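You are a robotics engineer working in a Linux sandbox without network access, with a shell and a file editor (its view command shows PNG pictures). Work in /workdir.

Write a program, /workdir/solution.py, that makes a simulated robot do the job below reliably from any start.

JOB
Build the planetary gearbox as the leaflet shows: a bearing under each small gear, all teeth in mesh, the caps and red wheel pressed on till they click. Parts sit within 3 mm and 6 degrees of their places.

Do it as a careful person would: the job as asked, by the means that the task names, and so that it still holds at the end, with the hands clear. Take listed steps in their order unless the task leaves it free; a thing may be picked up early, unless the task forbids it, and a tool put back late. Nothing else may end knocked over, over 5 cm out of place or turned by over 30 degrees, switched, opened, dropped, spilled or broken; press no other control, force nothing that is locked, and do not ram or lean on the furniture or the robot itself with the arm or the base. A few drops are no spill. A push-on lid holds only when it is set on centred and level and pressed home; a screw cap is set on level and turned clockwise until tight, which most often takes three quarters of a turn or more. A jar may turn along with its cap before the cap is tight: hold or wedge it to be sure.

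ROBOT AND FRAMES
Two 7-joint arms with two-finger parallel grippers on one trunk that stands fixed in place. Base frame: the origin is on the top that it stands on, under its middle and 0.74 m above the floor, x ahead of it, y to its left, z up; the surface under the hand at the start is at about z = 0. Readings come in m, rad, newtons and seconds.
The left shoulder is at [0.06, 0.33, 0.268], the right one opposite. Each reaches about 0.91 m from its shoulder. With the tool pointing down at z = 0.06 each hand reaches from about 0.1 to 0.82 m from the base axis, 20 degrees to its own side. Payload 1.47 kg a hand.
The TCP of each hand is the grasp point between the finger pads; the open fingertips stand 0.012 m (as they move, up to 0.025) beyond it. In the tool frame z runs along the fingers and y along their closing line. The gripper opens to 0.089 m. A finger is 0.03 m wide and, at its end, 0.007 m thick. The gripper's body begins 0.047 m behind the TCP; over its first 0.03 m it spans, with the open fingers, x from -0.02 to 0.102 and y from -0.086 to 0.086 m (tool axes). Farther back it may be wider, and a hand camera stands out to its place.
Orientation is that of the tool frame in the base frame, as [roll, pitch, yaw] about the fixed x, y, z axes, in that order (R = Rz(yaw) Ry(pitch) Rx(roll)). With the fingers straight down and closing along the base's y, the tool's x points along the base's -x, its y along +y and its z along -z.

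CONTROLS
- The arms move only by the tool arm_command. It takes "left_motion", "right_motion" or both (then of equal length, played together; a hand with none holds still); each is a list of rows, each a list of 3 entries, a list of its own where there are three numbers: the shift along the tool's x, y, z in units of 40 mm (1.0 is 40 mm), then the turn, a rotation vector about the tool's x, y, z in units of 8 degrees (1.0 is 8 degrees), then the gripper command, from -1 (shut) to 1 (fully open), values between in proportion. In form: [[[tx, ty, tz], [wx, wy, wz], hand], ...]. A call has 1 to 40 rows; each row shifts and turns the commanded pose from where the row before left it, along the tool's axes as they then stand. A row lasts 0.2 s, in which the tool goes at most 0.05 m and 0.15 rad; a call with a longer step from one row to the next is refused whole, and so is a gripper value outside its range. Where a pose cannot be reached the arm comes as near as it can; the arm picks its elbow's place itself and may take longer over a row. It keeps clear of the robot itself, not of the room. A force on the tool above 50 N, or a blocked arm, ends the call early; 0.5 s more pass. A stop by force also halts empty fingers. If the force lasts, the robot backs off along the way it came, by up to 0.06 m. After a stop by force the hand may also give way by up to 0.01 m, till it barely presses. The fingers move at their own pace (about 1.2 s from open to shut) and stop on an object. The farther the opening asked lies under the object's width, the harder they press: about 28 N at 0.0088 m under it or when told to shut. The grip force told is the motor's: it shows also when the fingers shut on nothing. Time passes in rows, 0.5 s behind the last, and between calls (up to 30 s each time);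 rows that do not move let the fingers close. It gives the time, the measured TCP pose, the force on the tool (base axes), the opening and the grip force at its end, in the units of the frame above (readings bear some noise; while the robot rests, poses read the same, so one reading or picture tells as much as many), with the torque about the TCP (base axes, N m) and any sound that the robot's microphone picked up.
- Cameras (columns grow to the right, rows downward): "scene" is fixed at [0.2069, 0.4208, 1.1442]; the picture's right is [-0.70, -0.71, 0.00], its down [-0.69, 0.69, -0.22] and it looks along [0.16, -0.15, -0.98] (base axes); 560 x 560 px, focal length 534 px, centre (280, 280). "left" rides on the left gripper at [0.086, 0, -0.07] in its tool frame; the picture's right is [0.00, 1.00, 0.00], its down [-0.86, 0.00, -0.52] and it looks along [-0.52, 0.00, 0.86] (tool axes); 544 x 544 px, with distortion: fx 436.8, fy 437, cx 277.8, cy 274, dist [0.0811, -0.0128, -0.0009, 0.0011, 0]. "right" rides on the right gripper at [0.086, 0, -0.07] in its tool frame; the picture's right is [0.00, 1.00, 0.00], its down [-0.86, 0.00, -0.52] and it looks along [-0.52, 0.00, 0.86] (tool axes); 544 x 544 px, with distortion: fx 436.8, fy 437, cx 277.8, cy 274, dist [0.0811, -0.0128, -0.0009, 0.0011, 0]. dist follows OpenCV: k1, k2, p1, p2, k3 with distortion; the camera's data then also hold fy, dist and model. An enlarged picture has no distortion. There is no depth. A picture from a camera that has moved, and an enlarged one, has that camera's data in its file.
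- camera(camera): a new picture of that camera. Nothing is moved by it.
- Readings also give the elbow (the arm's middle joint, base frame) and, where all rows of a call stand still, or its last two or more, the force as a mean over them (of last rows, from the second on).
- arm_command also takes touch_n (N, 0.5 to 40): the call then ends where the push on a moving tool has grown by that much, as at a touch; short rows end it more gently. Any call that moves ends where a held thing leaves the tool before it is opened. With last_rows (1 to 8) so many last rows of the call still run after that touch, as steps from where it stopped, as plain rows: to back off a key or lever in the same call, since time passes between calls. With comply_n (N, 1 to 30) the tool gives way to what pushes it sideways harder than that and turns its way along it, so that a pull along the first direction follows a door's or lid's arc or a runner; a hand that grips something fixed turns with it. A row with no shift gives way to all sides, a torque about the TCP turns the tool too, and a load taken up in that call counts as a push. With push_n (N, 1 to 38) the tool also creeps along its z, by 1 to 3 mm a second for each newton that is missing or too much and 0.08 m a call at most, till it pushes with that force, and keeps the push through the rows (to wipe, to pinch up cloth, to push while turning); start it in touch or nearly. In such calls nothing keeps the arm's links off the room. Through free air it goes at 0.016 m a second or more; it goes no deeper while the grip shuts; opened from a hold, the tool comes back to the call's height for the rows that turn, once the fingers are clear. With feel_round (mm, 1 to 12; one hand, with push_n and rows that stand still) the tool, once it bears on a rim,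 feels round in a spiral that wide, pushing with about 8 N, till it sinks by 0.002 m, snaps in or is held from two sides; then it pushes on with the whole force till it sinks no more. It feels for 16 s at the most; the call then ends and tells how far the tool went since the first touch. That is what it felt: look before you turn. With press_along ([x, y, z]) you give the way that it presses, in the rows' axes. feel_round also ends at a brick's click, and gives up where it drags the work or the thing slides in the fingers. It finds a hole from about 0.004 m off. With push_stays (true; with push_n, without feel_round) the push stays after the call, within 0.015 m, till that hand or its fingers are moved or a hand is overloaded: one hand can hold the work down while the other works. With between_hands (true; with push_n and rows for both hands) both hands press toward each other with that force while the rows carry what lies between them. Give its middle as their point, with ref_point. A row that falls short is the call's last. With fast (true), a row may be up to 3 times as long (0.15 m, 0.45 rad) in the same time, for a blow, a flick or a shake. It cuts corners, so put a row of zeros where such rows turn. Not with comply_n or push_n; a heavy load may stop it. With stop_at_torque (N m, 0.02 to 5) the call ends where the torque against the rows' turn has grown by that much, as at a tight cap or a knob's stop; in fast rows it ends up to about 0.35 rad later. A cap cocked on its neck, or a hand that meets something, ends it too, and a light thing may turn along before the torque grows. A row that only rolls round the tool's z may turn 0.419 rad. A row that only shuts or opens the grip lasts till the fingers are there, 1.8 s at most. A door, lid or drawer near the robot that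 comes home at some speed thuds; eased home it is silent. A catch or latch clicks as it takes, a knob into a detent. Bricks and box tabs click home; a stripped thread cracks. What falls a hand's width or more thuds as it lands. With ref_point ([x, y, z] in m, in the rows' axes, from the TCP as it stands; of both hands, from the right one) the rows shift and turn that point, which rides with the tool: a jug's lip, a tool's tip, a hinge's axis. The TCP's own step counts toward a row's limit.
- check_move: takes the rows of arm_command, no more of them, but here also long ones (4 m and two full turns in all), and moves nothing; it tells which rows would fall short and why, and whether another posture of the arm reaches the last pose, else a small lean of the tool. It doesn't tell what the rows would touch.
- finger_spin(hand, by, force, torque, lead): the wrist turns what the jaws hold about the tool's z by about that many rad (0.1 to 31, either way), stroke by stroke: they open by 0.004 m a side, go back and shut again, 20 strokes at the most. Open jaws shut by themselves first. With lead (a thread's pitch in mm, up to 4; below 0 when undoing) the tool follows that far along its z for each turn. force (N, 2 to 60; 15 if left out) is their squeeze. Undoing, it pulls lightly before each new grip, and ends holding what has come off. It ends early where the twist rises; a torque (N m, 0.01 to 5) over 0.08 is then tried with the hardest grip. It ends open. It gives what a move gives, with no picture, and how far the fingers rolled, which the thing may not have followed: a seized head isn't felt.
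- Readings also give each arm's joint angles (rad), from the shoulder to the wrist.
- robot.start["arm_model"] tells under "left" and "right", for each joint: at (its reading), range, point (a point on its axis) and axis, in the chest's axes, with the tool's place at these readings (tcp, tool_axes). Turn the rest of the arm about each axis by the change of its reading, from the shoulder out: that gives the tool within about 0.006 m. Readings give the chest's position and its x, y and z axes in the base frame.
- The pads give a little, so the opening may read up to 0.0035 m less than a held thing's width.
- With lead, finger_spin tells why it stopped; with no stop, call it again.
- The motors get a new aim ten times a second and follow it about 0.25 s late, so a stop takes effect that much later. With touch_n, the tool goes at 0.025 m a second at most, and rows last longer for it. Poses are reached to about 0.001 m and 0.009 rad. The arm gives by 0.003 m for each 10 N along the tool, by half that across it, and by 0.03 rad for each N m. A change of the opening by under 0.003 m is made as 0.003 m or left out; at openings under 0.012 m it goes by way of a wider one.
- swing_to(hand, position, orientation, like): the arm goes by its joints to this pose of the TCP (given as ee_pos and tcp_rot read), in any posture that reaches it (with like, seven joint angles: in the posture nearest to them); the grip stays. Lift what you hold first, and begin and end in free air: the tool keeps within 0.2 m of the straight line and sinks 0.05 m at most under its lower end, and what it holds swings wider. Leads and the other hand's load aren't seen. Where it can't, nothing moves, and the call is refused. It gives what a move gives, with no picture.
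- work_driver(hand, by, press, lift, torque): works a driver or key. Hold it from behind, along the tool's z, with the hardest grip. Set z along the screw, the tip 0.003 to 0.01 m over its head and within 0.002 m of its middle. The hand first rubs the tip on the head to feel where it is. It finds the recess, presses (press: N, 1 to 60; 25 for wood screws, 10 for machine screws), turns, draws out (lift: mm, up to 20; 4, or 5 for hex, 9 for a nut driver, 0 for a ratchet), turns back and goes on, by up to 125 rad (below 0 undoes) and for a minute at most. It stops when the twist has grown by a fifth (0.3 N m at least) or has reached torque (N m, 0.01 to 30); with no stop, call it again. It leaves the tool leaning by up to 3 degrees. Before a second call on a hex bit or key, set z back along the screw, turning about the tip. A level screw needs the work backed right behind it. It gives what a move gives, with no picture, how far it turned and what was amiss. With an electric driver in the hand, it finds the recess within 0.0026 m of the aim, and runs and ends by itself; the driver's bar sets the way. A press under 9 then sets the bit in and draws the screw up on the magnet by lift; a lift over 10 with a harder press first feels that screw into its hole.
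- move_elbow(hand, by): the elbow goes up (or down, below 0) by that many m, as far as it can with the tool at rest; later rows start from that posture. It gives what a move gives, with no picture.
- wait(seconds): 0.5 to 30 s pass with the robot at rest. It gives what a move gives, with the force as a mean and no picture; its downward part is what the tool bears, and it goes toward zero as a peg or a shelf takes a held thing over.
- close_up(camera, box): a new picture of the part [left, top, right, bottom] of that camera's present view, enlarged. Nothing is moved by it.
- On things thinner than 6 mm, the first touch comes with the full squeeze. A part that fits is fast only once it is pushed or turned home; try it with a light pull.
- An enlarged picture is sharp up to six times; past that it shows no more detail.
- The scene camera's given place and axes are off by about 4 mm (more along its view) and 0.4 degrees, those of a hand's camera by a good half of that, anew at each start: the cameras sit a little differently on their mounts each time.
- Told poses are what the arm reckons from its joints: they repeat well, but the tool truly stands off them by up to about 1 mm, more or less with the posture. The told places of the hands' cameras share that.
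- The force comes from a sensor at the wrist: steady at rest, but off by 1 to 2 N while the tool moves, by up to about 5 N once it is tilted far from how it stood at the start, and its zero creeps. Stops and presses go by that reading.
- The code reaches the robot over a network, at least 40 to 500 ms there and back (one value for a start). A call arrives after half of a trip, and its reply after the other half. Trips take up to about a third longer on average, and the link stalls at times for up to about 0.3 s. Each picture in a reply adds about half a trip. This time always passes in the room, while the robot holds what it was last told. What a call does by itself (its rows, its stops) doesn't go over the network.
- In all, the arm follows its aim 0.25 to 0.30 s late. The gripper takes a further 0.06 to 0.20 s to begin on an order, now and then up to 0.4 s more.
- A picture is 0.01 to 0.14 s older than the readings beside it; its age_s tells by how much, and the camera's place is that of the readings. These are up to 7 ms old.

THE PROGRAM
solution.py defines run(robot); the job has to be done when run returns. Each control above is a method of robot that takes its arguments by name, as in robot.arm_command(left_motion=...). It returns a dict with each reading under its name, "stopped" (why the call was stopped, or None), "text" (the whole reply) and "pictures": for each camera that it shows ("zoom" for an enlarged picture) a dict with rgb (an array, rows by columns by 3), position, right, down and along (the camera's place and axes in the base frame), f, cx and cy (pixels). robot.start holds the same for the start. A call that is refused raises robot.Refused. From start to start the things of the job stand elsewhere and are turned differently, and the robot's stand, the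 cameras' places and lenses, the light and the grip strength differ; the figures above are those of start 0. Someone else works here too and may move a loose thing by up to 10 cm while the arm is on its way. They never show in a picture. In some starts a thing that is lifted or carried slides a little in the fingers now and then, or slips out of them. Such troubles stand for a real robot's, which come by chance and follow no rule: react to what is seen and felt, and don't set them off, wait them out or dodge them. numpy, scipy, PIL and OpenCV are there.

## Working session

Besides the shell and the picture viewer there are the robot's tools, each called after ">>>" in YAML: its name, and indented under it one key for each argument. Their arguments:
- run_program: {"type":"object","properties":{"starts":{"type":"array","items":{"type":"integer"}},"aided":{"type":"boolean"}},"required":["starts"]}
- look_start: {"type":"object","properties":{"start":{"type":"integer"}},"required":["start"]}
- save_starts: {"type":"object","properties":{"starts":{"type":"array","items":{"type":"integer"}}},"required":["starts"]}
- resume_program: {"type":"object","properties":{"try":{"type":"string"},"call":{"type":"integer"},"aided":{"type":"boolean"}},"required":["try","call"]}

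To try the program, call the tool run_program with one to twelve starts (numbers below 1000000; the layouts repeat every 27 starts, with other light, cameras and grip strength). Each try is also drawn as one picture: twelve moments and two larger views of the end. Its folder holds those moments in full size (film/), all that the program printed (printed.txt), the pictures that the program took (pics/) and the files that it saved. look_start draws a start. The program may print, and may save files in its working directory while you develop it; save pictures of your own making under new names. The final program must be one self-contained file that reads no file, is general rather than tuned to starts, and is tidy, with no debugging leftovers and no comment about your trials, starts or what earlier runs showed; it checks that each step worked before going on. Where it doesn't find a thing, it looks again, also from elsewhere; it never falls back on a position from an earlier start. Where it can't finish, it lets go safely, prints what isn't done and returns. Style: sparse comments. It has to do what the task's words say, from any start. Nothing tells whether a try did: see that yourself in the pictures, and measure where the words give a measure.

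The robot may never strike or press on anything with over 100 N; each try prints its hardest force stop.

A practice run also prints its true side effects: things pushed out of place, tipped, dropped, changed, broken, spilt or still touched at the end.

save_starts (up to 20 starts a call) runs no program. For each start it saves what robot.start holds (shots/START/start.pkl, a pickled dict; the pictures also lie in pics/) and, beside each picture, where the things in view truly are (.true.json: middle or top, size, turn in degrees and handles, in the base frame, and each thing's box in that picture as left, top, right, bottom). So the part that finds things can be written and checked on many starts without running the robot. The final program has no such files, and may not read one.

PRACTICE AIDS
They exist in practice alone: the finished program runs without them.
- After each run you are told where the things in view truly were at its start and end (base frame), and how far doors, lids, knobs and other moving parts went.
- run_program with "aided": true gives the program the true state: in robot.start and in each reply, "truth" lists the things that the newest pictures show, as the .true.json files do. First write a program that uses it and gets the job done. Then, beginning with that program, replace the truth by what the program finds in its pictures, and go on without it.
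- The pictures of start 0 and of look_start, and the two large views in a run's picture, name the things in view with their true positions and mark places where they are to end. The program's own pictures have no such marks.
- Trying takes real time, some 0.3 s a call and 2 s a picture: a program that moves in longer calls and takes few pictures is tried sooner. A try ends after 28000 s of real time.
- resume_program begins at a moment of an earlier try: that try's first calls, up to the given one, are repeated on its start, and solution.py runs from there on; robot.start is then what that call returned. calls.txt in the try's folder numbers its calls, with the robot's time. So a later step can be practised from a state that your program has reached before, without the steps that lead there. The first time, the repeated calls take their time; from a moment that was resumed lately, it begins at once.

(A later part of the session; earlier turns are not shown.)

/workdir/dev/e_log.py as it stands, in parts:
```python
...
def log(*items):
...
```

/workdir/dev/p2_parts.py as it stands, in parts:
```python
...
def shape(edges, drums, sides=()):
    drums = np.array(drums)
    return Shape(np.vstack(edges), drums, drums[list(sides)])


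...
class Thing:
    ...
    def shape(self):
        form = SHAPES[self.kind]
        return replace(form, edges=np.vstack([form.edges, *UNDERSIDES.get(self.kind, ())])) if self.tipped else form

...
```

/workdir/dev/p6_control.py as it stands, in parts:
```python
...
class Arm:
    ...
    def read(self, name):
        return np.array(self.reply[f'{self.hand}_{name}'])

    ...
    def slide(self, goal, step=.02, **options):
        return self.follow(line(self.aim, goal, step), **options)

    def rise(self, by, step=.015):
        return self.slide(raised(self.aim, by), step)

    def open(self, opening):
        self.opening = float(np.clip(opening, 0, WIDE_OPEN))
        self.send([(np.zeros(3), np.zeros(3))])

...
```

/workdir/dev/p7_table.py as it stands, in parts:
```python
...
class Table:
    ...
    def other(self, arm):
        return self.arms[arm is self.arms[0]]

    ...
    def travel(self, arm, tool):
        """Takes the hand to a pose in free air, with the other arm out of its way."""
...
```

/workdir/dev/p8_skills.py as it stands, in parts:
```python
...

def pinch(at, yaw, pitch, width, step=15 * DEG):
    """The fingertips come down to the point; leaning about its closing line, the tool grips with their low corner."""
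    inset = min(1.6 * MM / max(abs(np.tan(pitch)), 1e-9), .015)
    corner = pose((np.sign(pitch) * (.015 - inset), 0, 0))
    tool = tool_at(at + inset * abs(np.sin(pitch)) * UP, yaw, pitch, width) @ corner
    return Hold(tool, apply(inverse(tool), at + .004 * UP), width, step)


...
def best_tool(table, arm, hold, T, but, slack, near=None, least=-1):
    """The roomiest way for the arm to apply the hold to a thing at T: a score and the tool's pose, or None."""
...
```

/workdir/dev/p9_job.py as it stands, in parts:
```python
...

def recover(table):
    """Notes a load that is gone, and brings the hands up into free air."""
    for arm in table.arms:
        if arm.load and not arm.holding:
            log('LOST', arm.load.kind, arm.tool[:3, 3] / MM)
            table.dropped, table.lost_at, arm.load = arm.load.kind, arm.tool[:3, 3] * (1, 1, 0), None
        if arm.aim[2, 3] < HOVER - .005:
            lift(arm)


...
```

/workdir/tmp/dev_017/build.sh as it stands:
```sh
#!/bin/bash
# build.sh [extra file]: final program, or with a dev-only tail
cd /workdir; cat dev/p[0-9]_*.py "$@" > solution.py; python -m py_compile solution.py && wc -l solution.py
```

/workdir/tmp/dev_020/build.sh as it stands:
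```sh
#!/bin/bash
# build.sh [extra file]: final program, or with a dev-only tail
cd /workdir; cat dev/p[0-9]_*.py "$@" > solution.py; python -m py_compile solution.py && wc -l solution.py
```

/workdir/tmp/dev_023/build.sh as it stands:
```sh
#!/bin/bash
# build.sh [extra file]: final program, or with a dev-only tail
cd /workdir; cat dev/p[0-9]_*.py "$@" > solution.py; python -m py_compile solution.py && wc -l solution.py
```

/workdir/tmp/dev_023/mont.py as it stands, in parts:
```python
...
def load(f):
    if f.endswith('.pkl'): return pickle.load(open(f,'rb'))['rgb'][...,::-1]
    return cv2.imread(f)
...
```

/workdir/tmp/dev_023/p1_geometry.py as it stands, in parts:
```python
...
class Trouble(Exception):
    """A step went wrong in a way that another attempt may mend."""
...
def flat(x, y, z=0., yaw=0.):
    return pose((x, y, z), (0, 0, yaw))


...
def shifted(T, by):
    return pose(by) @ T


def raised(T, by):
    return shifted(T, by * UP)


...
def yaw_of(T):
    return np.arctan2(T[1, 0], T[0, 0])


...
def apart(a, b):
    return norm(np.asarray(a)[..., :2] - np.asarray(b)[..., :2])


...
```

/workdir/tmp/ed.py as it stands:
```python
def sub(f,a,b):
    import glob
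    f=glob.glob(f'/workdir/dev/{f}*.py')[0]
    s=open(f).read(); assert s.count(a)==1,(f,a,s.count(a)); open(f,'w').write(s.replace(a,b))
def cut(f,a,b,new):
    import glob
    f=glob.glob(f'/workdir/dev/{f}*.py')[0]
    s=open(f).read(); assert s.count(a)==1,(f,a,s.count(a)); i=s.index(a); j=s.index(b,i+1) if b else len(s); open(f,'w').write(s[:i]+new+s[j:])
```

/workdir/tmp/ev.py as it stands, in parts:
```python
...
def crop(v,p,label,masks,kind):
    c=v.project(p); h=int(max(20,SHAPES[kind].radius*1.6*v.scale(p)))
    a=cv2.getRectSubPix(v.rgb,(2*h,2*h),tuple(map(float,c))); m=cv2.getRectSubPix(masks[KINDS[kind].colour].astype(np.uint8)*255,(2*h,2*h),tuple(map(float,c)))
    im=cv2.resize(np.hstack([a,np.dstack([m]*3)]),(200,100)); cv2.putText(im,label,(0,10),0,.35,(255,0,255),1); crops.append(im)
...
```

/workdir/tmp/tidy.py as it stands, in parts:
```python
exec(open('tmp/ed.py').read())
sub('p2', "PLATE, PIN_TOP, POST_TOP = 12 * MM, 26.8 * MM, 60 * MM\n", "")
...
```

```bash
cd /workdir; ls runs/028_start1005 runs/028_start1005/film; python - <<'EOF'
from PIL import Image
im=Image.open('/workdir/runs/028_start1005/film.png'); print(im.size); im.crop((100,600,1180,1000)).save('/workdir/tmp/a.png')
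import pickle,numpy as np
d=pickle.load(open('/workdir/runs/027_start1005/p121.pkl','rb')); print(d['last']['right_ee_pos'], d['last']['right_tcp_rot'])
EOF
```

```text
runs/028_start1005:
calls.txt
film
film.png
printed.txt
solution.py

runs/028_start1005/film:
00_0s.png
01_53s.png
02_95s.png
03_142s.png
04_229s.png
05_319s.png
06_501s.png
07_714s.png
08_931s.png
09_1092s.png
10_1279s.png
11_1449s.png
(1280, 1000)
[0.2744, 0.2627, 0.1414] [3.142, 0.0, 1.342]
```

View /workdir/tmp/a.png

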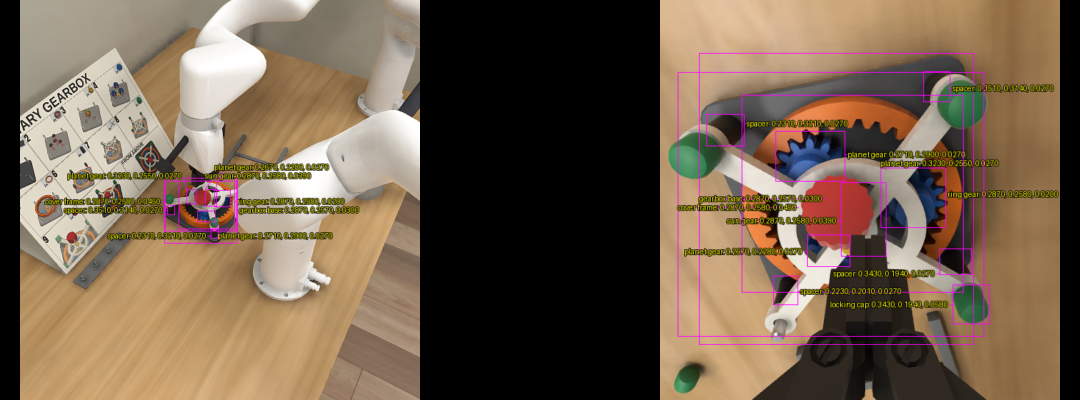

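```bash
cd /workdir; python - <<'EOF'
exec(open('tmp/ed.py').read())
sub('p8', '''def pinch(at, yaw, pitch, width, step=15 * DEG):
    """The fingertips come down to the point; leaning about its closing line, the tool grips with their low corner."""
    inset = min(1.6 * MM / max(abs(np.tan(pitch)), 1e-9), .015)
''', '''def pinch(at, yaw, pitch, width, step=15 * DEG, depth=1.6 * MM):
    """The fingertips come down to the point; leaning about its closing line, the tool grips with their low corner."""
    inset = min(depth / max(abs(np.tan(pitch)), 1e-9), .015)
''')
EOF
cat > dev/e_press.py <<'EOF'


STEPS = [s for s in STEPS if s.kind == 'cap'] + [STEPS[0], STEPS[4], STEPS[-1]]
_n = [0]


def press(table, arm, part):
    pitch, depth = [(0, 1.6), (15, 1.6), (15, .2), (30, .4), (0, 1.6), (0, 1.6), (0, 1.6), (0, 1.6)][min(_n[0], 7)]
    _n[0] += 1
    for least, sign, arm in itertools.product(SCORES, (-1, 1), (arm, table.other(arm))):
        hold = pinch(part.shape.height * UP, 0, sign * pitch * DEG, 0., depth=depth * MM)
        if found := best_tool(table, arm, hold, part.pose, part, 0., None, least):
            break
    else:
        raise Trouble('no room')
    tool, clicks = found[1], table.clicks()
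    table.travel(arm, raised(tool, .04))
    arm.slide(raised(tool, .025), .01)
    arm.open(0)
    out = []
    for n in (10, 15, 20, 26, 32, 38, 0, 0):
        arm.slide(raised(tool, .006), .005)
        if not arm.slide(raised(tool, -.02), .001, **({'touch_n': n} if n else {})):
            arm.aim = arm.tool
        d = flat(0, 0, 0, yaw_of(tool))[:3, :3].T @ (arm.tool - tool)[:3, 3] / MM * (sign, 1, 1)
        out.append(f'{n}:{d[0]:.1f},{d[1]:.1f},{d[2]:.1f}')
        arm.rise(.006, .004)
        if table.clicks() > clicks:
            break
    log('PRESS', part.kind, sign * pitch, depth, table.clicks() > clicks, *out[-4:])
    arm.rise(.04)
    arm.clicks += 1
EOF
dev/build.sh dev/e_log.py dev/e_press.py
```

```text
2281 solution.py
```

>>> run_program:
  starts: [1005,1000,226,235]
  aided: true

```text
start 1005: the program ran to its end; ended at 523 s after 265 calls; force stops 0; side effects: none; picture: runs/029_start1005/film.png
truly, at the start (base frame, m): gearbox base middle [0.272, 0.265, 0.03], turned -87.0 degrees; ball bearing middle [0.408, 0.549, 0.016], turned -90.0 degrees; ball bearing middle [0.407, 0.509, 0.016], turned -90.0 degrees; ball bearing middle [0.407, 0.469, 0.016], turned -90.0 degrees; ball bearing middle [0.407, 0.429, 0.016], turned -90.0 degrees; sun gear middle [0.064, 0.452, 0.025], turned -31.0 degrees; planet gear middle [0.289, 0.591, 0.013], turned 167.0 degrees; planet gear middle [0.108, 0.548, 0.013], turned 43.0 degrees; ring gear middle [0.28, 0.471, 0.008], turned -96.0 degrees; spacer middle [0.021, 0.172, 0.015], turned 112.0 degrees; spacer middle [0.401, 0.21, 0.015], turned -125.0 degrees; spacer middle [0.533, 0.05, 0.015], turned -80.0 degrees; cover frame middle [0.246, 0.031, 0.011], turned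 100.0 degrees; locking cap middle [0.401, 0.01, 0.008], turned -119.0 degrees; locking cap middle [0.396, 0.073, 0.008], turned -31.0 degrees; locking cap middle [0.3, -0.095, 0.008], turned 39.0 degrees
truly, at the end (base frame, m): gearbox base middle [0.272, 0.266, 0.03], turned -88.0 degrees; ball bearing middle [0.408, 0.549, 0.016], turned -90.0 degrees; ball bearing middle [0.407, 0.509, 0.016], turned -90.0 degrees; ball bearing middle [0.407, 0.469, 0.016], turned -90.0 degrees; sun gear middle [0.272, 0.265, 0.039], turned 153.0 degrees; planet gear middle [0.13, 0.162, 0.013], turned -121.0 degrees; planet gear middle [0.289, 0.591, 0.013], turned 167.0 degrees; planet gear middle [0.108, 0.548, 0.013], turned 43.0 degrees; ring gear middle [0.28, 0.471, 0.008], turned -96.0 degrees; spacer middle [0.021, 0.172, 0.015], turned 112.0 degrees; spacer middle [0.401, 0.21, 0.015], turned -125.0 degrees; spacer middle [0.533, 0.05, 0.015], turned -80.0 degrees; cover frame middle [0.246, 0.031, 0.011], turned 100.0 degrees; locking cap middle [0.335, 0.208, 0.058], turned -102.0 degrees; locking cap middle [0.33, 0.328, 0.058], turned -43.0 degrees; locking cap middle [0.21, 0.323, 0.058], turned -33.0 degrees
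The gearbox is built.

start 1000: the program ran to its end; ended at 509 s after 265 calls; force stops 1, the hardest at 50 N; side effects: none; picture: runs/029_start1000/film.png
truly, at the start (base frame, m): gearbox base middle [0.258, 0.246, 0.03], turned -83.0 degrees; ball bearing middle [0.467, 0.418, 0.016], turned -101.0 degrees; ball bearing middle [0.459, 0.378, 0.016], turned -101.0 degrees; ball bearing middle [0.452, 0.339, 0.016], turned -101.0 degrees; ball bearing middle [0.444, 0.3, 0.016], turned -101.0 degrees; sun gear middle [0.359, 0.39, 0.025], turned 102.0 degrees; planet gear middle [0.396, 0.578, 0.013], turned 18.0 degrees; planet gear middle [0.157, 0.563, 0.013], turned -92.0 degrees; planet gear middle [0.105, 0.649, 0.013], turned -141.0 degrees; ring gear middle [0.2, 0.435, 0.008], turned -108.0 degrees; spacer middle [0.376, 0.193, 0.015], turned 125.0 degrees; spacer middle [0.094, -0.01, 0.015], turned 64.0 degrees; spacer middle [0.398, 0.064, 0.015], turned 74.0 degrees; spacer middle [0.366, 0.115, 0.015], turned 13.0 degrees; cover frame middle [0.224, 0.052, 0.014], turned -79.0 degrees; locking cap middle [0.457, 0.065, 0.008], turned 50.0 degrees
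truly, at the end (base frame, m): gearbox base middle [0.258, 0.247, 0.03], turned -83.0 degrees; ball bearing middle [0.467, 0.418, 0.016], turned -101.0 degrees; ball bearing middle [0.459, 0.378, 0.016], turned -101.0 degrees; ball bearing middle [0.452, 0.339, 0.016], turned -101.0 degrees; sun gear middle [0.259, 0.247, 0.039], turned 67.0 degrees; planet gear middle [0.396, 0.578, 0.013], turned 18.0 degrees; planet gear middle [0.157, 0.563, 0.013], turned -92.0 degrees; planet gear middle [0.105, 0.649, 0.013], turned -141.0 degrees; ring gear middle [0.2, 0.435, 0.008], turned -108.0 degrees; spacer middle [0.376, 0.193, 0.015], turned 125.0 degrees; spacer middle [0.094, -0.01, 0.015], turned 64.0 degrees; spacer middle [0.398, 0.064, 0.015], turned 74.0 degrees; cover frame middle [0.224, 0.052, 0.014], turned -79.0 degrees; locking cap middle [0.31, 0.314, 0.058], turned -45.0 degrees; locking cap middle [0.207, 0.179, 0.058], turned -61.0 degrees; locking cap middle [0.191, 0.298, 0.058], turned 66.0 degrees
The gearbox is built.

start 226: the program ran to its end; ended at 419 s after 233 calls; force stops 0; side effects: none; picture: runs/029_start226/film.png
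truly, at the start (base frame, m): gearbox base middle [0.239, 0.15, 0.03], turned -87.0 degrees; ball bearing middle [0.432, 0.367, 0.016], turned -99.0 degrees; ball bearing middle [0.425, 0.328, 0.016], turned -99.0 degrees; ball bearing middle [0.419, 0.288, 0.016], turned -99.0 degrees; ball bearing middle [0.413, 0.249, 0.016], turned -99.0 degrees; sun gear middle [0.416, 0.623, 0.025], turned -95.0 degrees; planet gear middle [0.107, 0.419, 0.013], turned -101.0 degrees; planet gear middle [0.461, 0.484, 0.013], turned -30.0 degrees; planet gear middle [0.093, 0.551, 0.013], turned 50.0 degrees; ring gear middle [0.276, 0.363, 0.008], turned 164.0 degrees; spacer middle [0.438, 0.115, 0.015], turned -143.0 degrees; spacer middle [0.225, -0.083, 0.015], turned -76.0 degrees; spacer middle [0.332, -0.269, 0.015], turned -40.0 degrees; spacer middle [0.201, -0.285, 0.015], turned -75.0 degrees; cover frame middle [0.358, -0.054, 0.014], turned -103.0 degrees; locking cap middle [0.532, -0.228, 0.008], turned -26.0 degrees
truly, at the end (base frame, m): gearbox base middle [0.239, 0.15, 0.03], turned -87.0 degrees; ball bearing middle [0.432, 0.367, 0.016], turned -99.0 degrees; ball bearing middle [0.425, 0.328, 0.016], turned -99.0 degrees; ball bearing middle [0.419, 0.288, 0.016], turned -99.0 degrees; sun gear middle [0.239, 0.15, 0.039], turned -176.0 degrees; planet gear middle [0.107, 0.419, 0.013], turned -101.0 degrees; planet gear middle [0.461, 0.484, 0.013], turned -30.0 degrees; planet gear middle [0.093, 0.551, 0.013], turned 50.0 degrees; ring gear middle [0.276, 0.363, 0.008], turned 164.0 degrees; spacer middle [0.438, 0.115, 0.015], turned -143.0 degrees; spacer middle [0.195, -0.132, 0.015], turned -75.0 degrees; spacer middle [0.332, -0.269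, 0.015], turned -40.0 degrees; spacer middle [0.201, -0.285, 0.015], turned -75.0 degrees; cover frame middle [0.358, -0.054, 0.014], turned -103.0 degrees; locking cap middle [0.303, 0.094, 0.058], turned 7.0 degrees; locking cap middle [0.183, 0.087, 0.058], turned -82.0 degrees
The gearbox is built.

start 235: the program ran to its end; ended at 443 s after 235 calls; force stops 0; side effects: none; picture: runs/029_start235/film.png
truly, at the start (base frame, m): gearbox base middle [0.287, 0.061, 0.03], turned 0.0 degrees; ball bearing middle [0.395, 0.3, 0.016], turned -90.0 degrees; ball bearing middle [0.395, 0.26, 0.016], turned -90.0 degrees; ball bearing middle [0.395, 0.22, 0.016], turned -90.0 degrees; ball bearing middle [0.395, 0.18, 0.016], turned -90.0 degrees; sun gear middle [0.527, 0.407, 0.025], turned -71.0 degrees; planet gear middle [0.333, 0.402, 0.013], turned 99.0 degrees; planet gear middle [0.406, 0.394, 0.013], turned -4.0 degrees; planet gear middle [0.258, 0.419, 0.013], turned 34.0 degrees; ring gear middle [0.217, 0.264, 0.008], turned -83.0 degrees; spacer middle [0.195, -0.36, 0.015], turned -137.0 degrees; spacer middle [0.111, -0.087, 0.015], turned -164.0 degrees; spacer middle [0.429, -0.283, 0.015], turned 147.0 degrees; spacer middle [0.429, -0.018, 0.015], turned -53.0 degrees; cover frame middle [0.307, -0.142, 0.012], turned -21.0 degrees; locking cap middle [0.472, -0.268, 0.008], turned -87.0 degrees
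truly, at the end (base frame, m): gearbox base middle [0.287, 0.061, 0.03], turned 0.0 degrees; ball bearing middle [0.395, 0.3, 0.016], turned -90.0 degrees; ball bearing middle [0.395, 0.26, 0.016], turned -90.0 degrees; ball bearing middle [0.395, 0.22, 0.016], turned -90.0 degrees; sun gear middle [0.287, 0.06, 0.039], turned -90.0 degrees; planet gear middle [0.333, 0.402, 0.013], turned 99.0 degrees; planet gear middle [0.406, 0.394, 0.013], turned -4.0 degrees; planet gear middle [0.258, 0.419, 0.013], turned 34.0 degrees; ring gear middle [0.217, 0.264, 0.008], turned -83.0 degrees; spacer middle [0.195, -0.36, 0.015], turned -137.0 degrees; spacer middle [0.111, -0.087, 0.015], turned -164.0 degrees; spacer middle [0.429, -0.283, 0.015], turned 147.0 degrees; spacer middle [0.429, -0.018, 0.015], turned -53.0 degrees; cover frame middle [0.307, -0.142, 0.012], turned -21.0 degrees; locking cap middle [0.347, 0.121, 0.058], turned -42.0 degrees; locking cap middle [0.227, 0.001, 0.058], turned -87.0 degrees
The gearbox is built.
```

```bash
cd /workdir; grep -E "PRESS|TROUBLE|BUG" runs/029_*/log.txt | sed -E 's/runs.029_start([0-9]+)[^ ]* [^ ]* [^ ]*/\1/' | cut -c1-150
```

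```text
1000 PRESS cap 0 1.60 True 15:-0.3,-0.1,0.1 20:0.1,0.1,0.5 26:0.3,0.5,0.3 32:-0.3,-0.7,-0.9
1000 PRESS cap -15 1.60 True 10:0.0,-0.5,-0.5 15:0.4,0.2,-1.3
1000 PRESS cap -15 0.20 True 10:0.1,0.0,0.0 15:-0.4,0.8,0.1 20:1.2,0.3,-1.1
1000 PRESS cap -30 0.40 True 20:-1.3,0.3,0.1 26:0.6,0.7,0.3 32:-0.4,0.0,0.3 38:-1.4,-0.5,-1.1
1000 PRESS wheel 0 1.60 True 10:-0.8,0.3,1.3 15:-0.2,-0.2,0.3
1005 PRESS cap 0 1.60 True 10:-0.2,-0.1,0.6 15:-0.4,0.1,-0.4
1005 PRESS cap -15 1.60 True 15:0.6,0.3,0.0 20:-0.4,0.5,-0.2 26:1.2,2.3,-0.9 32:0.8,5.1,-1.5
1005 PRESS cap -15 0.20 True 10:0.6,0.5,0.3 15:0.3,0.6,0.5 20:-0.0,0.2,-0.8
1005 PRESS cap -30 0.40 True 10:-1.6,0.4,0.6 15:-0.4,0.2,0.5 20:0.3,0.1,0.8 26:-0.1,-0.2,-0.6
1005 PRESS wheel 0 1.60 True 10:-0.8,0.1,1.2 15:-0.0,-0.1,1.4 20:-2.3,-0.3,0.1
226 PRESS cap 0 1.60 True 10:-1.1,-0.2,0.7 15:0.3,0.0,0.8 20:0.2,0.3,-0.6
226 PRESS cap -15 1.60 True 10:-0.7,-0.1,-0.6 15:0.0,-0.3,-0.5 20:-0.2,0.5,-0.7 26:-2.2,0.1,-2.4
226 PRESS cap -15 0.20 True 10:-0.8,0.6,0.5 15:0.4,-0.6,-0.4
226 PRESS cap -30 0.40 True 10:-1.6,0.4,0.3 15:0.3,-0.2,-0.8
226 PRESS wheel 0 1.60 True 10:-0.5,-0.4,1.4 15:-1.0,0.4,0.3
235 PRESS cap 0 1.60 True 10:-0.5,-0.1,0.2 15:-0.1,0.8,-1.1
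235 PRESS cap -15 1.60 True 10:-1.0,0.0,-0.9 15:0.3,-0.3,-0.6 20:0.5,-0.1,-0.5 26:-2.4,0.9,-2.5
235 PRESS cap -15 0.20 True 15:0.7,-0.1,0.0 20:0.1,-0.2,-0.1 26:-0.5,0.2,-0.1 32:1.3,-0.0,-1.2
235 PRESS cap -30 0.40 True 10:-1.1,0.2,0.6 15:-0.6,0.1,0.4 20:0.3,-0.1,-0.5
235 PRESS wheel 0 1.60 True 10:-0.7,0.1,1.1 15:-0.2,-0.2,1.0 20:-0.7,0.4,-0.1
```

```bash
cd /workdir; python - <<'EOF'
exec(open('tmp/ed.py').read())
cut('p9', "def press(table, arm, part):", "def recover(table):", '''def press(table, arm, part):
    """Presses a part at its middle with the shut fingertips, harder each time, till it clicks."""
    choices = itertools.product(SCORES, PITCHES, ((arm, arm.aim), (arm, None), (table.other(arm), None)))
    for least, pitch, (arm, near) in choices:
        hold = pinch(part.shape.height * UP, 0, pitch, 0., depth=.3 * MM)
        if found := best_tool(table, arm, hold, part.pose, part, 0., near, least):
            break
    else:
        table.barred.clear()
        raise Trouble(f'there is no room to press the {part.kind}')
    tool, clicks, drift = found[1], table.clicks(), np.zeros(3)
    if near is None or apart(arm.aim[:3, 3], tool[:3, 3]) > .04:
        table.travel(arm, raised(tool, .04))
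    arm.slide(raised(tool, .025), .01)
    arm.open(0)
    for options in ({'touch_n': 20}, {'touch_n': 38}, {}):
        # Under load the fingertips slide over the top, so the next press starts a little to the other side.
        start = shifted(tool, -.5 * drift.clip(-.003, .003))
        arm.slide(raised(start, .01), .005)
        if not arm.slide(raised(start, -.02), .001, **options):
            arm.aim = arm.tool
        log('pressed', (arm.tool - tool)[:3, 3] / MM, arm.reply.get('heard'), 'pitch', pitch / DEG)
        drift = (arm.tool - start)[:3, 3] * (1, 1, 0)
        arm.rise(.01, .005)
        if table.clicks() > clicks:
            break
    else:
        table.barred.append((arm.hand, arm.joints))
    arm.rise(.03)


''')
EOF
sed -n '/^def do_step/,/^def prepare/p' dev/p9_job.py
```

```text
def do_step(table, step):
    """Gets one part into its place. A hold that has failed three times is given up for a new one."""
    part, misses, why, ready = None, 0, 'it took too many attempts', False
    deadline = table.clock() + PATIENCE
    for _ in range(ATTEMPTS):
        if table.clock() > deadline:
            break
        log('----', step.kind, _)
        try:
            if table.holder() and (not ready or misses and misses % 3 == 0):
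                ready = False
                put_aside(table, table.holder())
                misses += misses > 0
            if not part:
                ready = bool(table.holder()) or fetch(table, step)
                if not ready:
                    continue
                arm, clicks, misses = table.holder(), table.clicks(), misses + 1
                placed = insert(table, arm, step, misses - 1)
                inspect(table, arm, placed, step)
                table.built.append(part := placed)
            if step.kind in GEARS:
                read_gears(table, arm, arm.look())
            if step.kind in PRESSED and table.clicks() == clicks:
                press(table, arm, part)
                if table.clicks() == clicks:
                    raise Trouble(f'the {step.kind} does not click')
            return table.barred.clear()
        except Exception as trouble:
            log('TROUBLE', trouble)
            recover(table)
            why, ready = trouble, ready and bool(table.holder())
    raise Trouble(why)


def prepare(table):
```

```bash
cd /workdir; ls; ls dev; cat dev/build.sh; cat dev/final.py; wc -l dev/p*.py
```

```text
__pycache__
dev
pics
runs
shots
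solution.py
start0
tmp
build.sh
cam.py
colours.py
dims.py
dims2.py
e_drop.py
e_log.py
e_press.py
e_probe.py
e_right.py
e_survey.py
final.py
insp.py
leaf.pkl
mont.py
p1_geometry.py
p2_parts.py
p3_arms.py
p4_views.py
p5_finding.py
p6_control.py
p7_table.py
p8_skills.py
p9_job.py
replay.py
state.py
x0.py
x1.py
#!/bin/bash
# build.sh [extra file]: final program, or with a dev-only tail
cd /workdir; cat dev/p[0-9]_*.py "$@" > solution.py; python -m py_compile solution.py && wc -l solution.py
"""Writes solution.py without the log calls."""
import glob, re
s = ''.join(open(f).read() for f in sorted(glob.glob('/workdir/dev/p[0-9]_*.py')))
s = re.sub(r'^ *log\(.*\)\n', '', s, flags=re.M)
s = s.replace("            except Trouble as trouble:\n                arm.check_load()", "            except Trouble:\n                arm.check_load()")
open('/workdir/solution.py', 'w').write(s)
   103 dev/p1_geometry.py
   209 dev/p2_parts.py
   192 dev/p3_arms.py
   192 dev/p4_views.py
   186 dev/p5_finding.py
   143 dev/p6_control.py
   343 dev/p7_table.py
   551 dev/p8_skills.py
   259 dev/p9_job.py
  2178 total
```

```bash
cd /workdir; cat dev/p9*.py
```

```text
# ---------------------------------------------------------------- the job

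@dataclass
class Step:
    """at: the seat on the base. entry: the height of the first touch. caught: below this it cannot fall off."""
    kind: str
    at: np.ndarray
    entry: float
    caught: float


STEPS = ([Step('bearing', p + .014 * UP, .013, .008) for p in PINS]
         + [Step('sun', .014 * UP, .008, .005)]
         + [Step('planet', p + .014 * UP, .014, .0062) for p in PINS[1:]]
         + [Step('ring', .012 * UP, .016, .008)]
         + [Step('spacer', p + .012 * UP, .048, .036) for p in POSTS]
         + [Step('cover', .041 * UP, .023, .012)]
         + [Step('cap', p + .05 * UP, .010, .005) for p in POSTS]
         + [Step('wheel', .052 * UP, .012, .006)])
ATTEMPTS, PATIENCE = 30, 900


def seat_of(table, step):
    """Where the part belongs, turned so that its teeth meet the gaps of the gears already there."""
    turns = lambda kind: np.array([yaw_of(t.pose) - yaw_of(table.base.pose) for t in table.built if t.kind == kind])
    turn = 0.
    if step.kind == 'planet':
        turn = GEAR_PITCH / 2 - turns('sun')[0]
    elif step.kind == 'ring':
        turn = np.angle(np.exp(12j * turns('planet')).mean()) / 36 + RING_PITCH / 2
    return table.base.pose @ flat(*step.at, turn)


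def line_up(table, arm, step):
    """Brings the load just over its seat; gives the tool's pose for the seat."""
    carry(table, arm, seat_of(table, step), PLACE_SLACK)
    view = locate_base(table, arm)
    if step.kind in ('planet', 'ring'):
        read_gears(table, arm, view)
    seat = seat_of(table, step)
    seen = find_load(arm, view)
    tool = tool_for(arm, seat)
    fingers = carried(tool[None], gripper_balls(arm.gap))
    if not seen or lean_of(arm.aim @ arm.load.pose) > 15 * DEG or gap_to_things(fingers, table.things())[0] < -MM:
        raise Trouble(f'the {step.kind} does not sit well in the fingers')
    low = raised(tool, step.entry + .007)
    over = raised(low, max((arm.aim - low)[2, 3] - .01, 0))
    arm.follow(line(arm.aim, over, .01) + line(over, low, .008))
    arm.check_load()
    view = zoom_on_load(arm, .004)
    if not find_load(arm, view, .002):
        raise Trouble(f'the {step.kind} does not sit well in the fingers')
    # The arm strays a little from its aim, and about half of that lasts.
    stray = (arm.tool_in(view) - arm.aim)[:3, 3]
    return shifted(tool_for(arm, seat), -.5 * stray)


def insert(table, arm, step, misses):
    """Sets the load on its seat; after a miss, the aim is varied a little."""
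    tool = shifted(line_up(table, arm, step), .7 * MM * (misses > 1) * heading(2.4 * misses))
    height = lower(arm, tool, step.entry + .003, 5)
    log('lowered', height / MM, tool[:3, :3].T @ (arm.tool - tool)[:3, 3] / MM, tool[:3, :3].T @ arm.read('wrist_force'))
    for _ in range(3):
        before = height
        if .002 < height < step.entry - .001:
            height = lower(arm, tool, height, 9)
            log('  again', height / MM, tool[:3, :3].T @ (arm.tool - tool)[:3, 3] / MM, tool[:3, :3].T @ arm.read('wrist_force'))
        if before - height < .001:
            break
    arm.check_load()
    if not -.003 < height < step.caught:
        raise Trouble(f'the {step.kind} does not go in')
    seat = seat_of(table, step)
    part = Thing(step.kind, seat @ flat(0, 0, 0, yaw_of(inverse(seat) @ arm.aim @ arm.load.pose)))
    let_go(arm, PLACE_SLACK)
    return part


def inspect(table, arm, part, step):
    """Checks that the part is down on its seat. If not, it counts as loose again."""
    view = arm.zoom(part.middle, part.size + .008)
    spin = .1 if KINDS[part.kind].pitch else FIXED
    fit = Fit(view, part.shape, part.pose, (.001, .001, .006, .04, .04, spin), screens_for(table, arm, view, part))
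    T, quality = fit.solve((.0018, .0018, .006), own_turns(part.kind), keep=5)
    change = inverse(part.pose) @ T
    log('seated', change[:3, 3] / MM, turn_of(change) / DEG, 'q', quality)
    too_high = change[2, 3] > .002 + step.caught * (part.kind in PRESSED)
    if quality < GOOD_FIT or norm(change[:2, 3]) > .004 or lean_of(change) > 4 * DEG or too_high:
        table.dropped = part.kind
        if quality > GOOD_FIT:
            table.loose.append(Thing(part.kind, T, measured=True))
        else:
            table.lost_at = part.middle
        raise Trouble(f'the {part.kind} is not in its place')
    part.pose = part.pose @ flat(0, 0, 0, yaw_of(change))


def press(table, arm, part):
    """Presses a part at its middle with the shut fingertips, harder each time, till it clicks."""
    choices = itertools.product(SCORES, PITCHES, ((arm, arm.aim), (arm, None), (table.other(arm), None)))
    for least, pitch, (arm, near) in choices:
        hold = pinch(part.shape.height * UP, 0, pitch, 0., depth=.3 * MM)
        if found := best_tool(table, arm, hold, part.pose, part, 0., near, least):
            break
    else:
        table.barred.clear()
        raise Trouble(f'there is no room to press the {part.kind}')
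    tool, clicks, drift = found[1], table.clicks(), np.zeros(3)
    if near is None or apart(arm.aim[:3, 3], tool[:3, 3]) > .04:
        table.travel(arm, raised(tool, .04))
    arm.slide(raised(tool, .025), .01)
    arm.open(0)
    for options in ({'touch_n': 20}, {'touch_n': 38}, {}):
        # Under load the fingertips slide over the top, so the next press starts a little to the other side.
        start = shifted(tool, -.5 * drift.clip(-.003, .003))
        arm.slide(raised(start, .01), .005)
        if not arm.slide(raised(start, -.02), .001, **options):
            arm.aim = arm.tool
        log('pressed', (arm.tool - tool)[:3, 3] / MM, arm.reply.get('heard'), 'pitch', pitch / DEG)
        drift = (arm.tool - start)[:3, 3] * (1, 1, 0)
        arm.rise(.01, .005)
        if table.clicks() > clicks:
            break
    else:
        table.barred.append((arm.hand, arm.joints))
    arm.rise(.03)


def recover(table):
    """Notes a load that is gone, and brings the hands up into free air."""
    for arm in table.arms:
        if arm.load and not arm.holding:
            log('LOST', arm.load.kind, arm.tool[:3, 3] / MM)
            table.dropped, table.lost_at, arm.load = arm.load.kind, arm.tool[:3, 3] * (1, 1, 0), None
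        if arm.aim[2, 3] < HOVER - .005:
            lift(arm)


def fetch(table, step):
    """Takes the step's part, or brings it a stage nearer to that. One that lies on the base comes first."""
    unbuilt = KINDS[step.kind].count - sum(t.kind == step.kind for t in table.built)
    if table.barred:
        check_base(table)
    if table.lost_at is not None:
        table.search({step.kind: unbuilt}, table.lost_at, 6)
        table.lost_at = None
    table.search({step.kind: 1})
    examined = []
    for _ in range(6):
        if thing := next((t for t in table.loose if t.kind == step.kind and t.unsure and t not in examined), None):
            examined.append(thing)
            examine(table, thing)
    things = [t for t in table.loose if t.kind == step.kind]
    if not things:
        table.dropped = step.kind
        raise Trouble(f'no {step.kind} is to be seen')
    in_the_way = [t for t in things if table.on_base(t.middle)]
    try:
        thing, arm, hold, tool, spot = plan(table, in_the_way or things, seat_of(table, step))
    except Trouble:
        table.barred.clear()
        table.loose = [t for t in table.loose if t not in things]
        raise
    log('plan', arm.hand, thing.middle / MM, spot is not None, 'pitch', lean_of(tool @ DOWN) / DEG, 'lean', lean_of(thing.pose) / DEG)
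    pick(table, arm, thing, hold, tool)
    if spot is not None:
        set_down(table, arm, spot @ hold.tool @ arm.load.pose if hold.aslant else spot)
    return spot is None


def do_step(table, step):
    """Gets one part into its place. A hold that has failed three times is given up for a new one."""
    part, misses, why, ready = None, 0, 'it took too many attempts', False
    deadline = table.clock() + PATIENCE
    for _ in range(ATTEMPTS):
        if table.clock() > deadline:
            break
        log('----', step.kind, _)
        try:
            if table.holder() and (not ready or misses and misses % 3 == 0):
                ready = False
                put_aside(table, table.holder())
                misses += misses > 0
            if not part:
                ready = bool(table.holder()) or fetch(table, step)
                if not ready:
                    continue
                arm, clicks, misses = table.holder(), table.clicks(), misses + 1
                placed = insert(table, arm, step, misses - 1)
                inspect(table, arm, placed, step)
                table.built.append(part := placed)
            if step.kind in GEARS:
                read_gears(table, arm, arm.look())
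            if step.kind in PRESSED and table.clicks() == clicks:
                press(table, arm, part)
                if table.clicks() == clicks:
                    raise Trouble(f'the {step.kind} does not click')
            return table.barred.clear()
        except Exception as trouble:
            log('TROUBLE', trouble)
            recover(table)
            why, ready = trouble, ready and bool(table.holder())
    raise Trouble(why)


def prepare(table):
    """Finds the parts and the base's turn, and corrects the hand cameras on the largest things in their reach."""
    table.search({kind: spec.count for kind, spec in KINDS.items()})
    for attempt in range(8):
        if table.base and not table.base.measured:
            with contextlib.suppress(Trouble):
                orient_base(table, table.arms_for(table.base)[attempt % 2])
        if table.base and table.base.measured:
            break
        if not table.base or attempt % 2:
            near, table.base = table.base and table.base.middle, None
            table.search({'base': 1}, near)
    else:
        raise Trouble('the base is not to be seen')
    targets = [table.base] + [t for t in table.loose if t.kind == 'ring']
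    for arm, thing in itertools.product(table.arms_for(table.base), targets):
        if not arm.calibrated:
            with contextlib.suppress(Trouble):
                calibrate(table, arm, thing)
    table.barred.clear()


def withdraw(table):
    """Sets down what is still held, if need be right where it is, and takes the hands away from the work."""
    table.barred.clear()
    for _ in range(3):
            recover(table)
            if table.holder():
                put_aside(table, table.holder())
    if arm := table.holder():
        arm.slide(raised(arm.aim, -arm.aim[2, 3]), .003, touch_n=4)
        let_go(arm, PICK_SLACK)
    for arm in table.arms if table.base else ():
        table.park(arm, np.array([[*table.base.middle, .15]]))


def run(robot):
    table, done = None, 0
    try:
        table = Table(robot)
        prepare(table)
        for step in STEPS:
            do_step(table, step)
            done += 1
        print('The gearbox is built.')
    except Exception as trouble:
        log('TROUBLE final', trouble)
        print(f'Stopped, as {trouble}. Not done:', ', '.join(step.kind for step in STEPS[done:]))
    if table:
        with contextlib.suppress(robot.Refused):
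            withdraw(table)
```

```bash
cd /workdir; dev/build.sh dev/e_log.py; cat dev/e_log.py; cat tmp/pr.py
```

```text
2251 solution.py


import pickle, time
DOWN = pose(turn=(0, np.pi, 0))
_PRINT = 1
_log, _pics, _t0, _state = open('log.txt', 'w'), [], time.time(), {'clock': 0, 'calls': 0, 'truth': []}


def log(*items):
    text = ' '.join(np.array2string(np.asarray(i), precision=2, suppress_small=True, separator=',', floatmode='fixed').replace(' ', '')
                    if isinstance(i, (float, np.ndarray, np.floating)) else str(i) for i in items)
    _log.write(f"[{_state['calls']} {_state['clock']:.0f}s p{len(_pics)}] {text}\n")
    _log.flush()
    if 'TROUBLE' in text:
        if not isinstance(items[-1], Trouble):
            import traceback
            _log.write('BUG ' + traceback.format_exc())
            _state['bugs'] = _state.get('bugs', 0) + 1
            if _state['bugs'] < 2:
                print('BUG', text[:80])
        _state['n'] = _state.get('n', 0) + 1
        if _state['n'] < _PRINT:
            print(_state['calls'], text[8:70])
        t = _state.get('table')
        if t is not None and _state['n'] < 30:
            pickle.dump(dict(leaflet=t.room.leaflet, bare=t.bare, barred=t.barred, dropped=t.dropped, wood=t.wood,
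                             things=[[(x.kind, x.pose) for x in xs if x] for xs in ([t.base], t.built, t.loose)],
                             arms=[(a.joints, a.gap, a.mount, a.load and (a.load.kind, a.load.pose)) for a in t.arms]),
                        open(f"t{_state['calls']}.pkl", 'wb'))


_prepare = prepare


def prepare(table):
    _state['table'] = table
    _prepare(table)


class _Spy:
    def __init__(self, robot):
        self._robot = robot
        self.start, self.Refused = robot.start, robot.Refused

    def __getattr__(self, name):
        def call(**k):
            _state['all'] = _state.get('all', 0) + 1
            if _state['all'] > 2200 or time.time() - _t0 > 4500:
                log('BUDGET')
                raise SystemExit('budget')
            r = getattr(self._robot, name)(**k)
            _state['calls'] += 1
            _state['clock'] = r.get('clock', _state['clock'])
            for picture in (r.get('pictures') or {}).values():
                _pics.append(_state['calls'])
                pickle.dump(dict(picture, truth=r.get('truth'), last=_state.get('last')), open(f'p{len(_pics):03d}.pkl', 'wb'))
            if name in ('arm_command', 'swing_to'):
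                _state['last'] = {key: v for key, v in r.items() if key not in ('pictures', 'truth')}
                if r['stopped'] and 'as much as was asked' not in r['stopped']:
                    log('STOP', name, r['stopped'])
            return r
        return call


_run = run


def run(robot):
    pickle.dump(robot.start, open('start.pkl', 'wb'))
    try:
        _run(_Spy(robot))
    finally:
        log('end', round(time.time() - _t0))
import glob, re, collections, numpy as np, sys
seqs=[]
for f in sorted(sum((glob.glob(f'runs/{r}_*/log.txt') for r in sys.argv[1:]), [])):
    cur=None; kind=None; pitch=None
    for l in open(f):
        m=re.search(r'---- (\w+)',l)
        if m: kind=m.group(1); cur=None
        m=re.search(r'\[(\d+) .*pressed \[(.*?)\] (\w+)',l)
        if m:
            if cur is None: cur=[]; seqs.append((f.split('/')[1],kind,int(m.group(1)),cur))
            cur.append((np.array(eval(m.group(2))),m.group(3)))
c=collections.Counter((k,len(s),s[-1][1]) for _,k,_,s in seqs); print(c)
for n in (0,1,2):
    d=np.array([s[n][0] for _,_,_,s in seqs if len(s)>n])
    print(n,len(d),np.percentile(np.hypot(d[:,0],d[:,1]),[10,50,90,100]).round(1),np.percentile(d[:,2],[0,10,50,90,100]).round(1))
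for f,k,call,s in seqs:
    if len(s)>2 or np.hypot(*s[-1][0][:2])>3: print(f,k,call,[(list(map(float,a.round(1))),b) for a,b in s])
```

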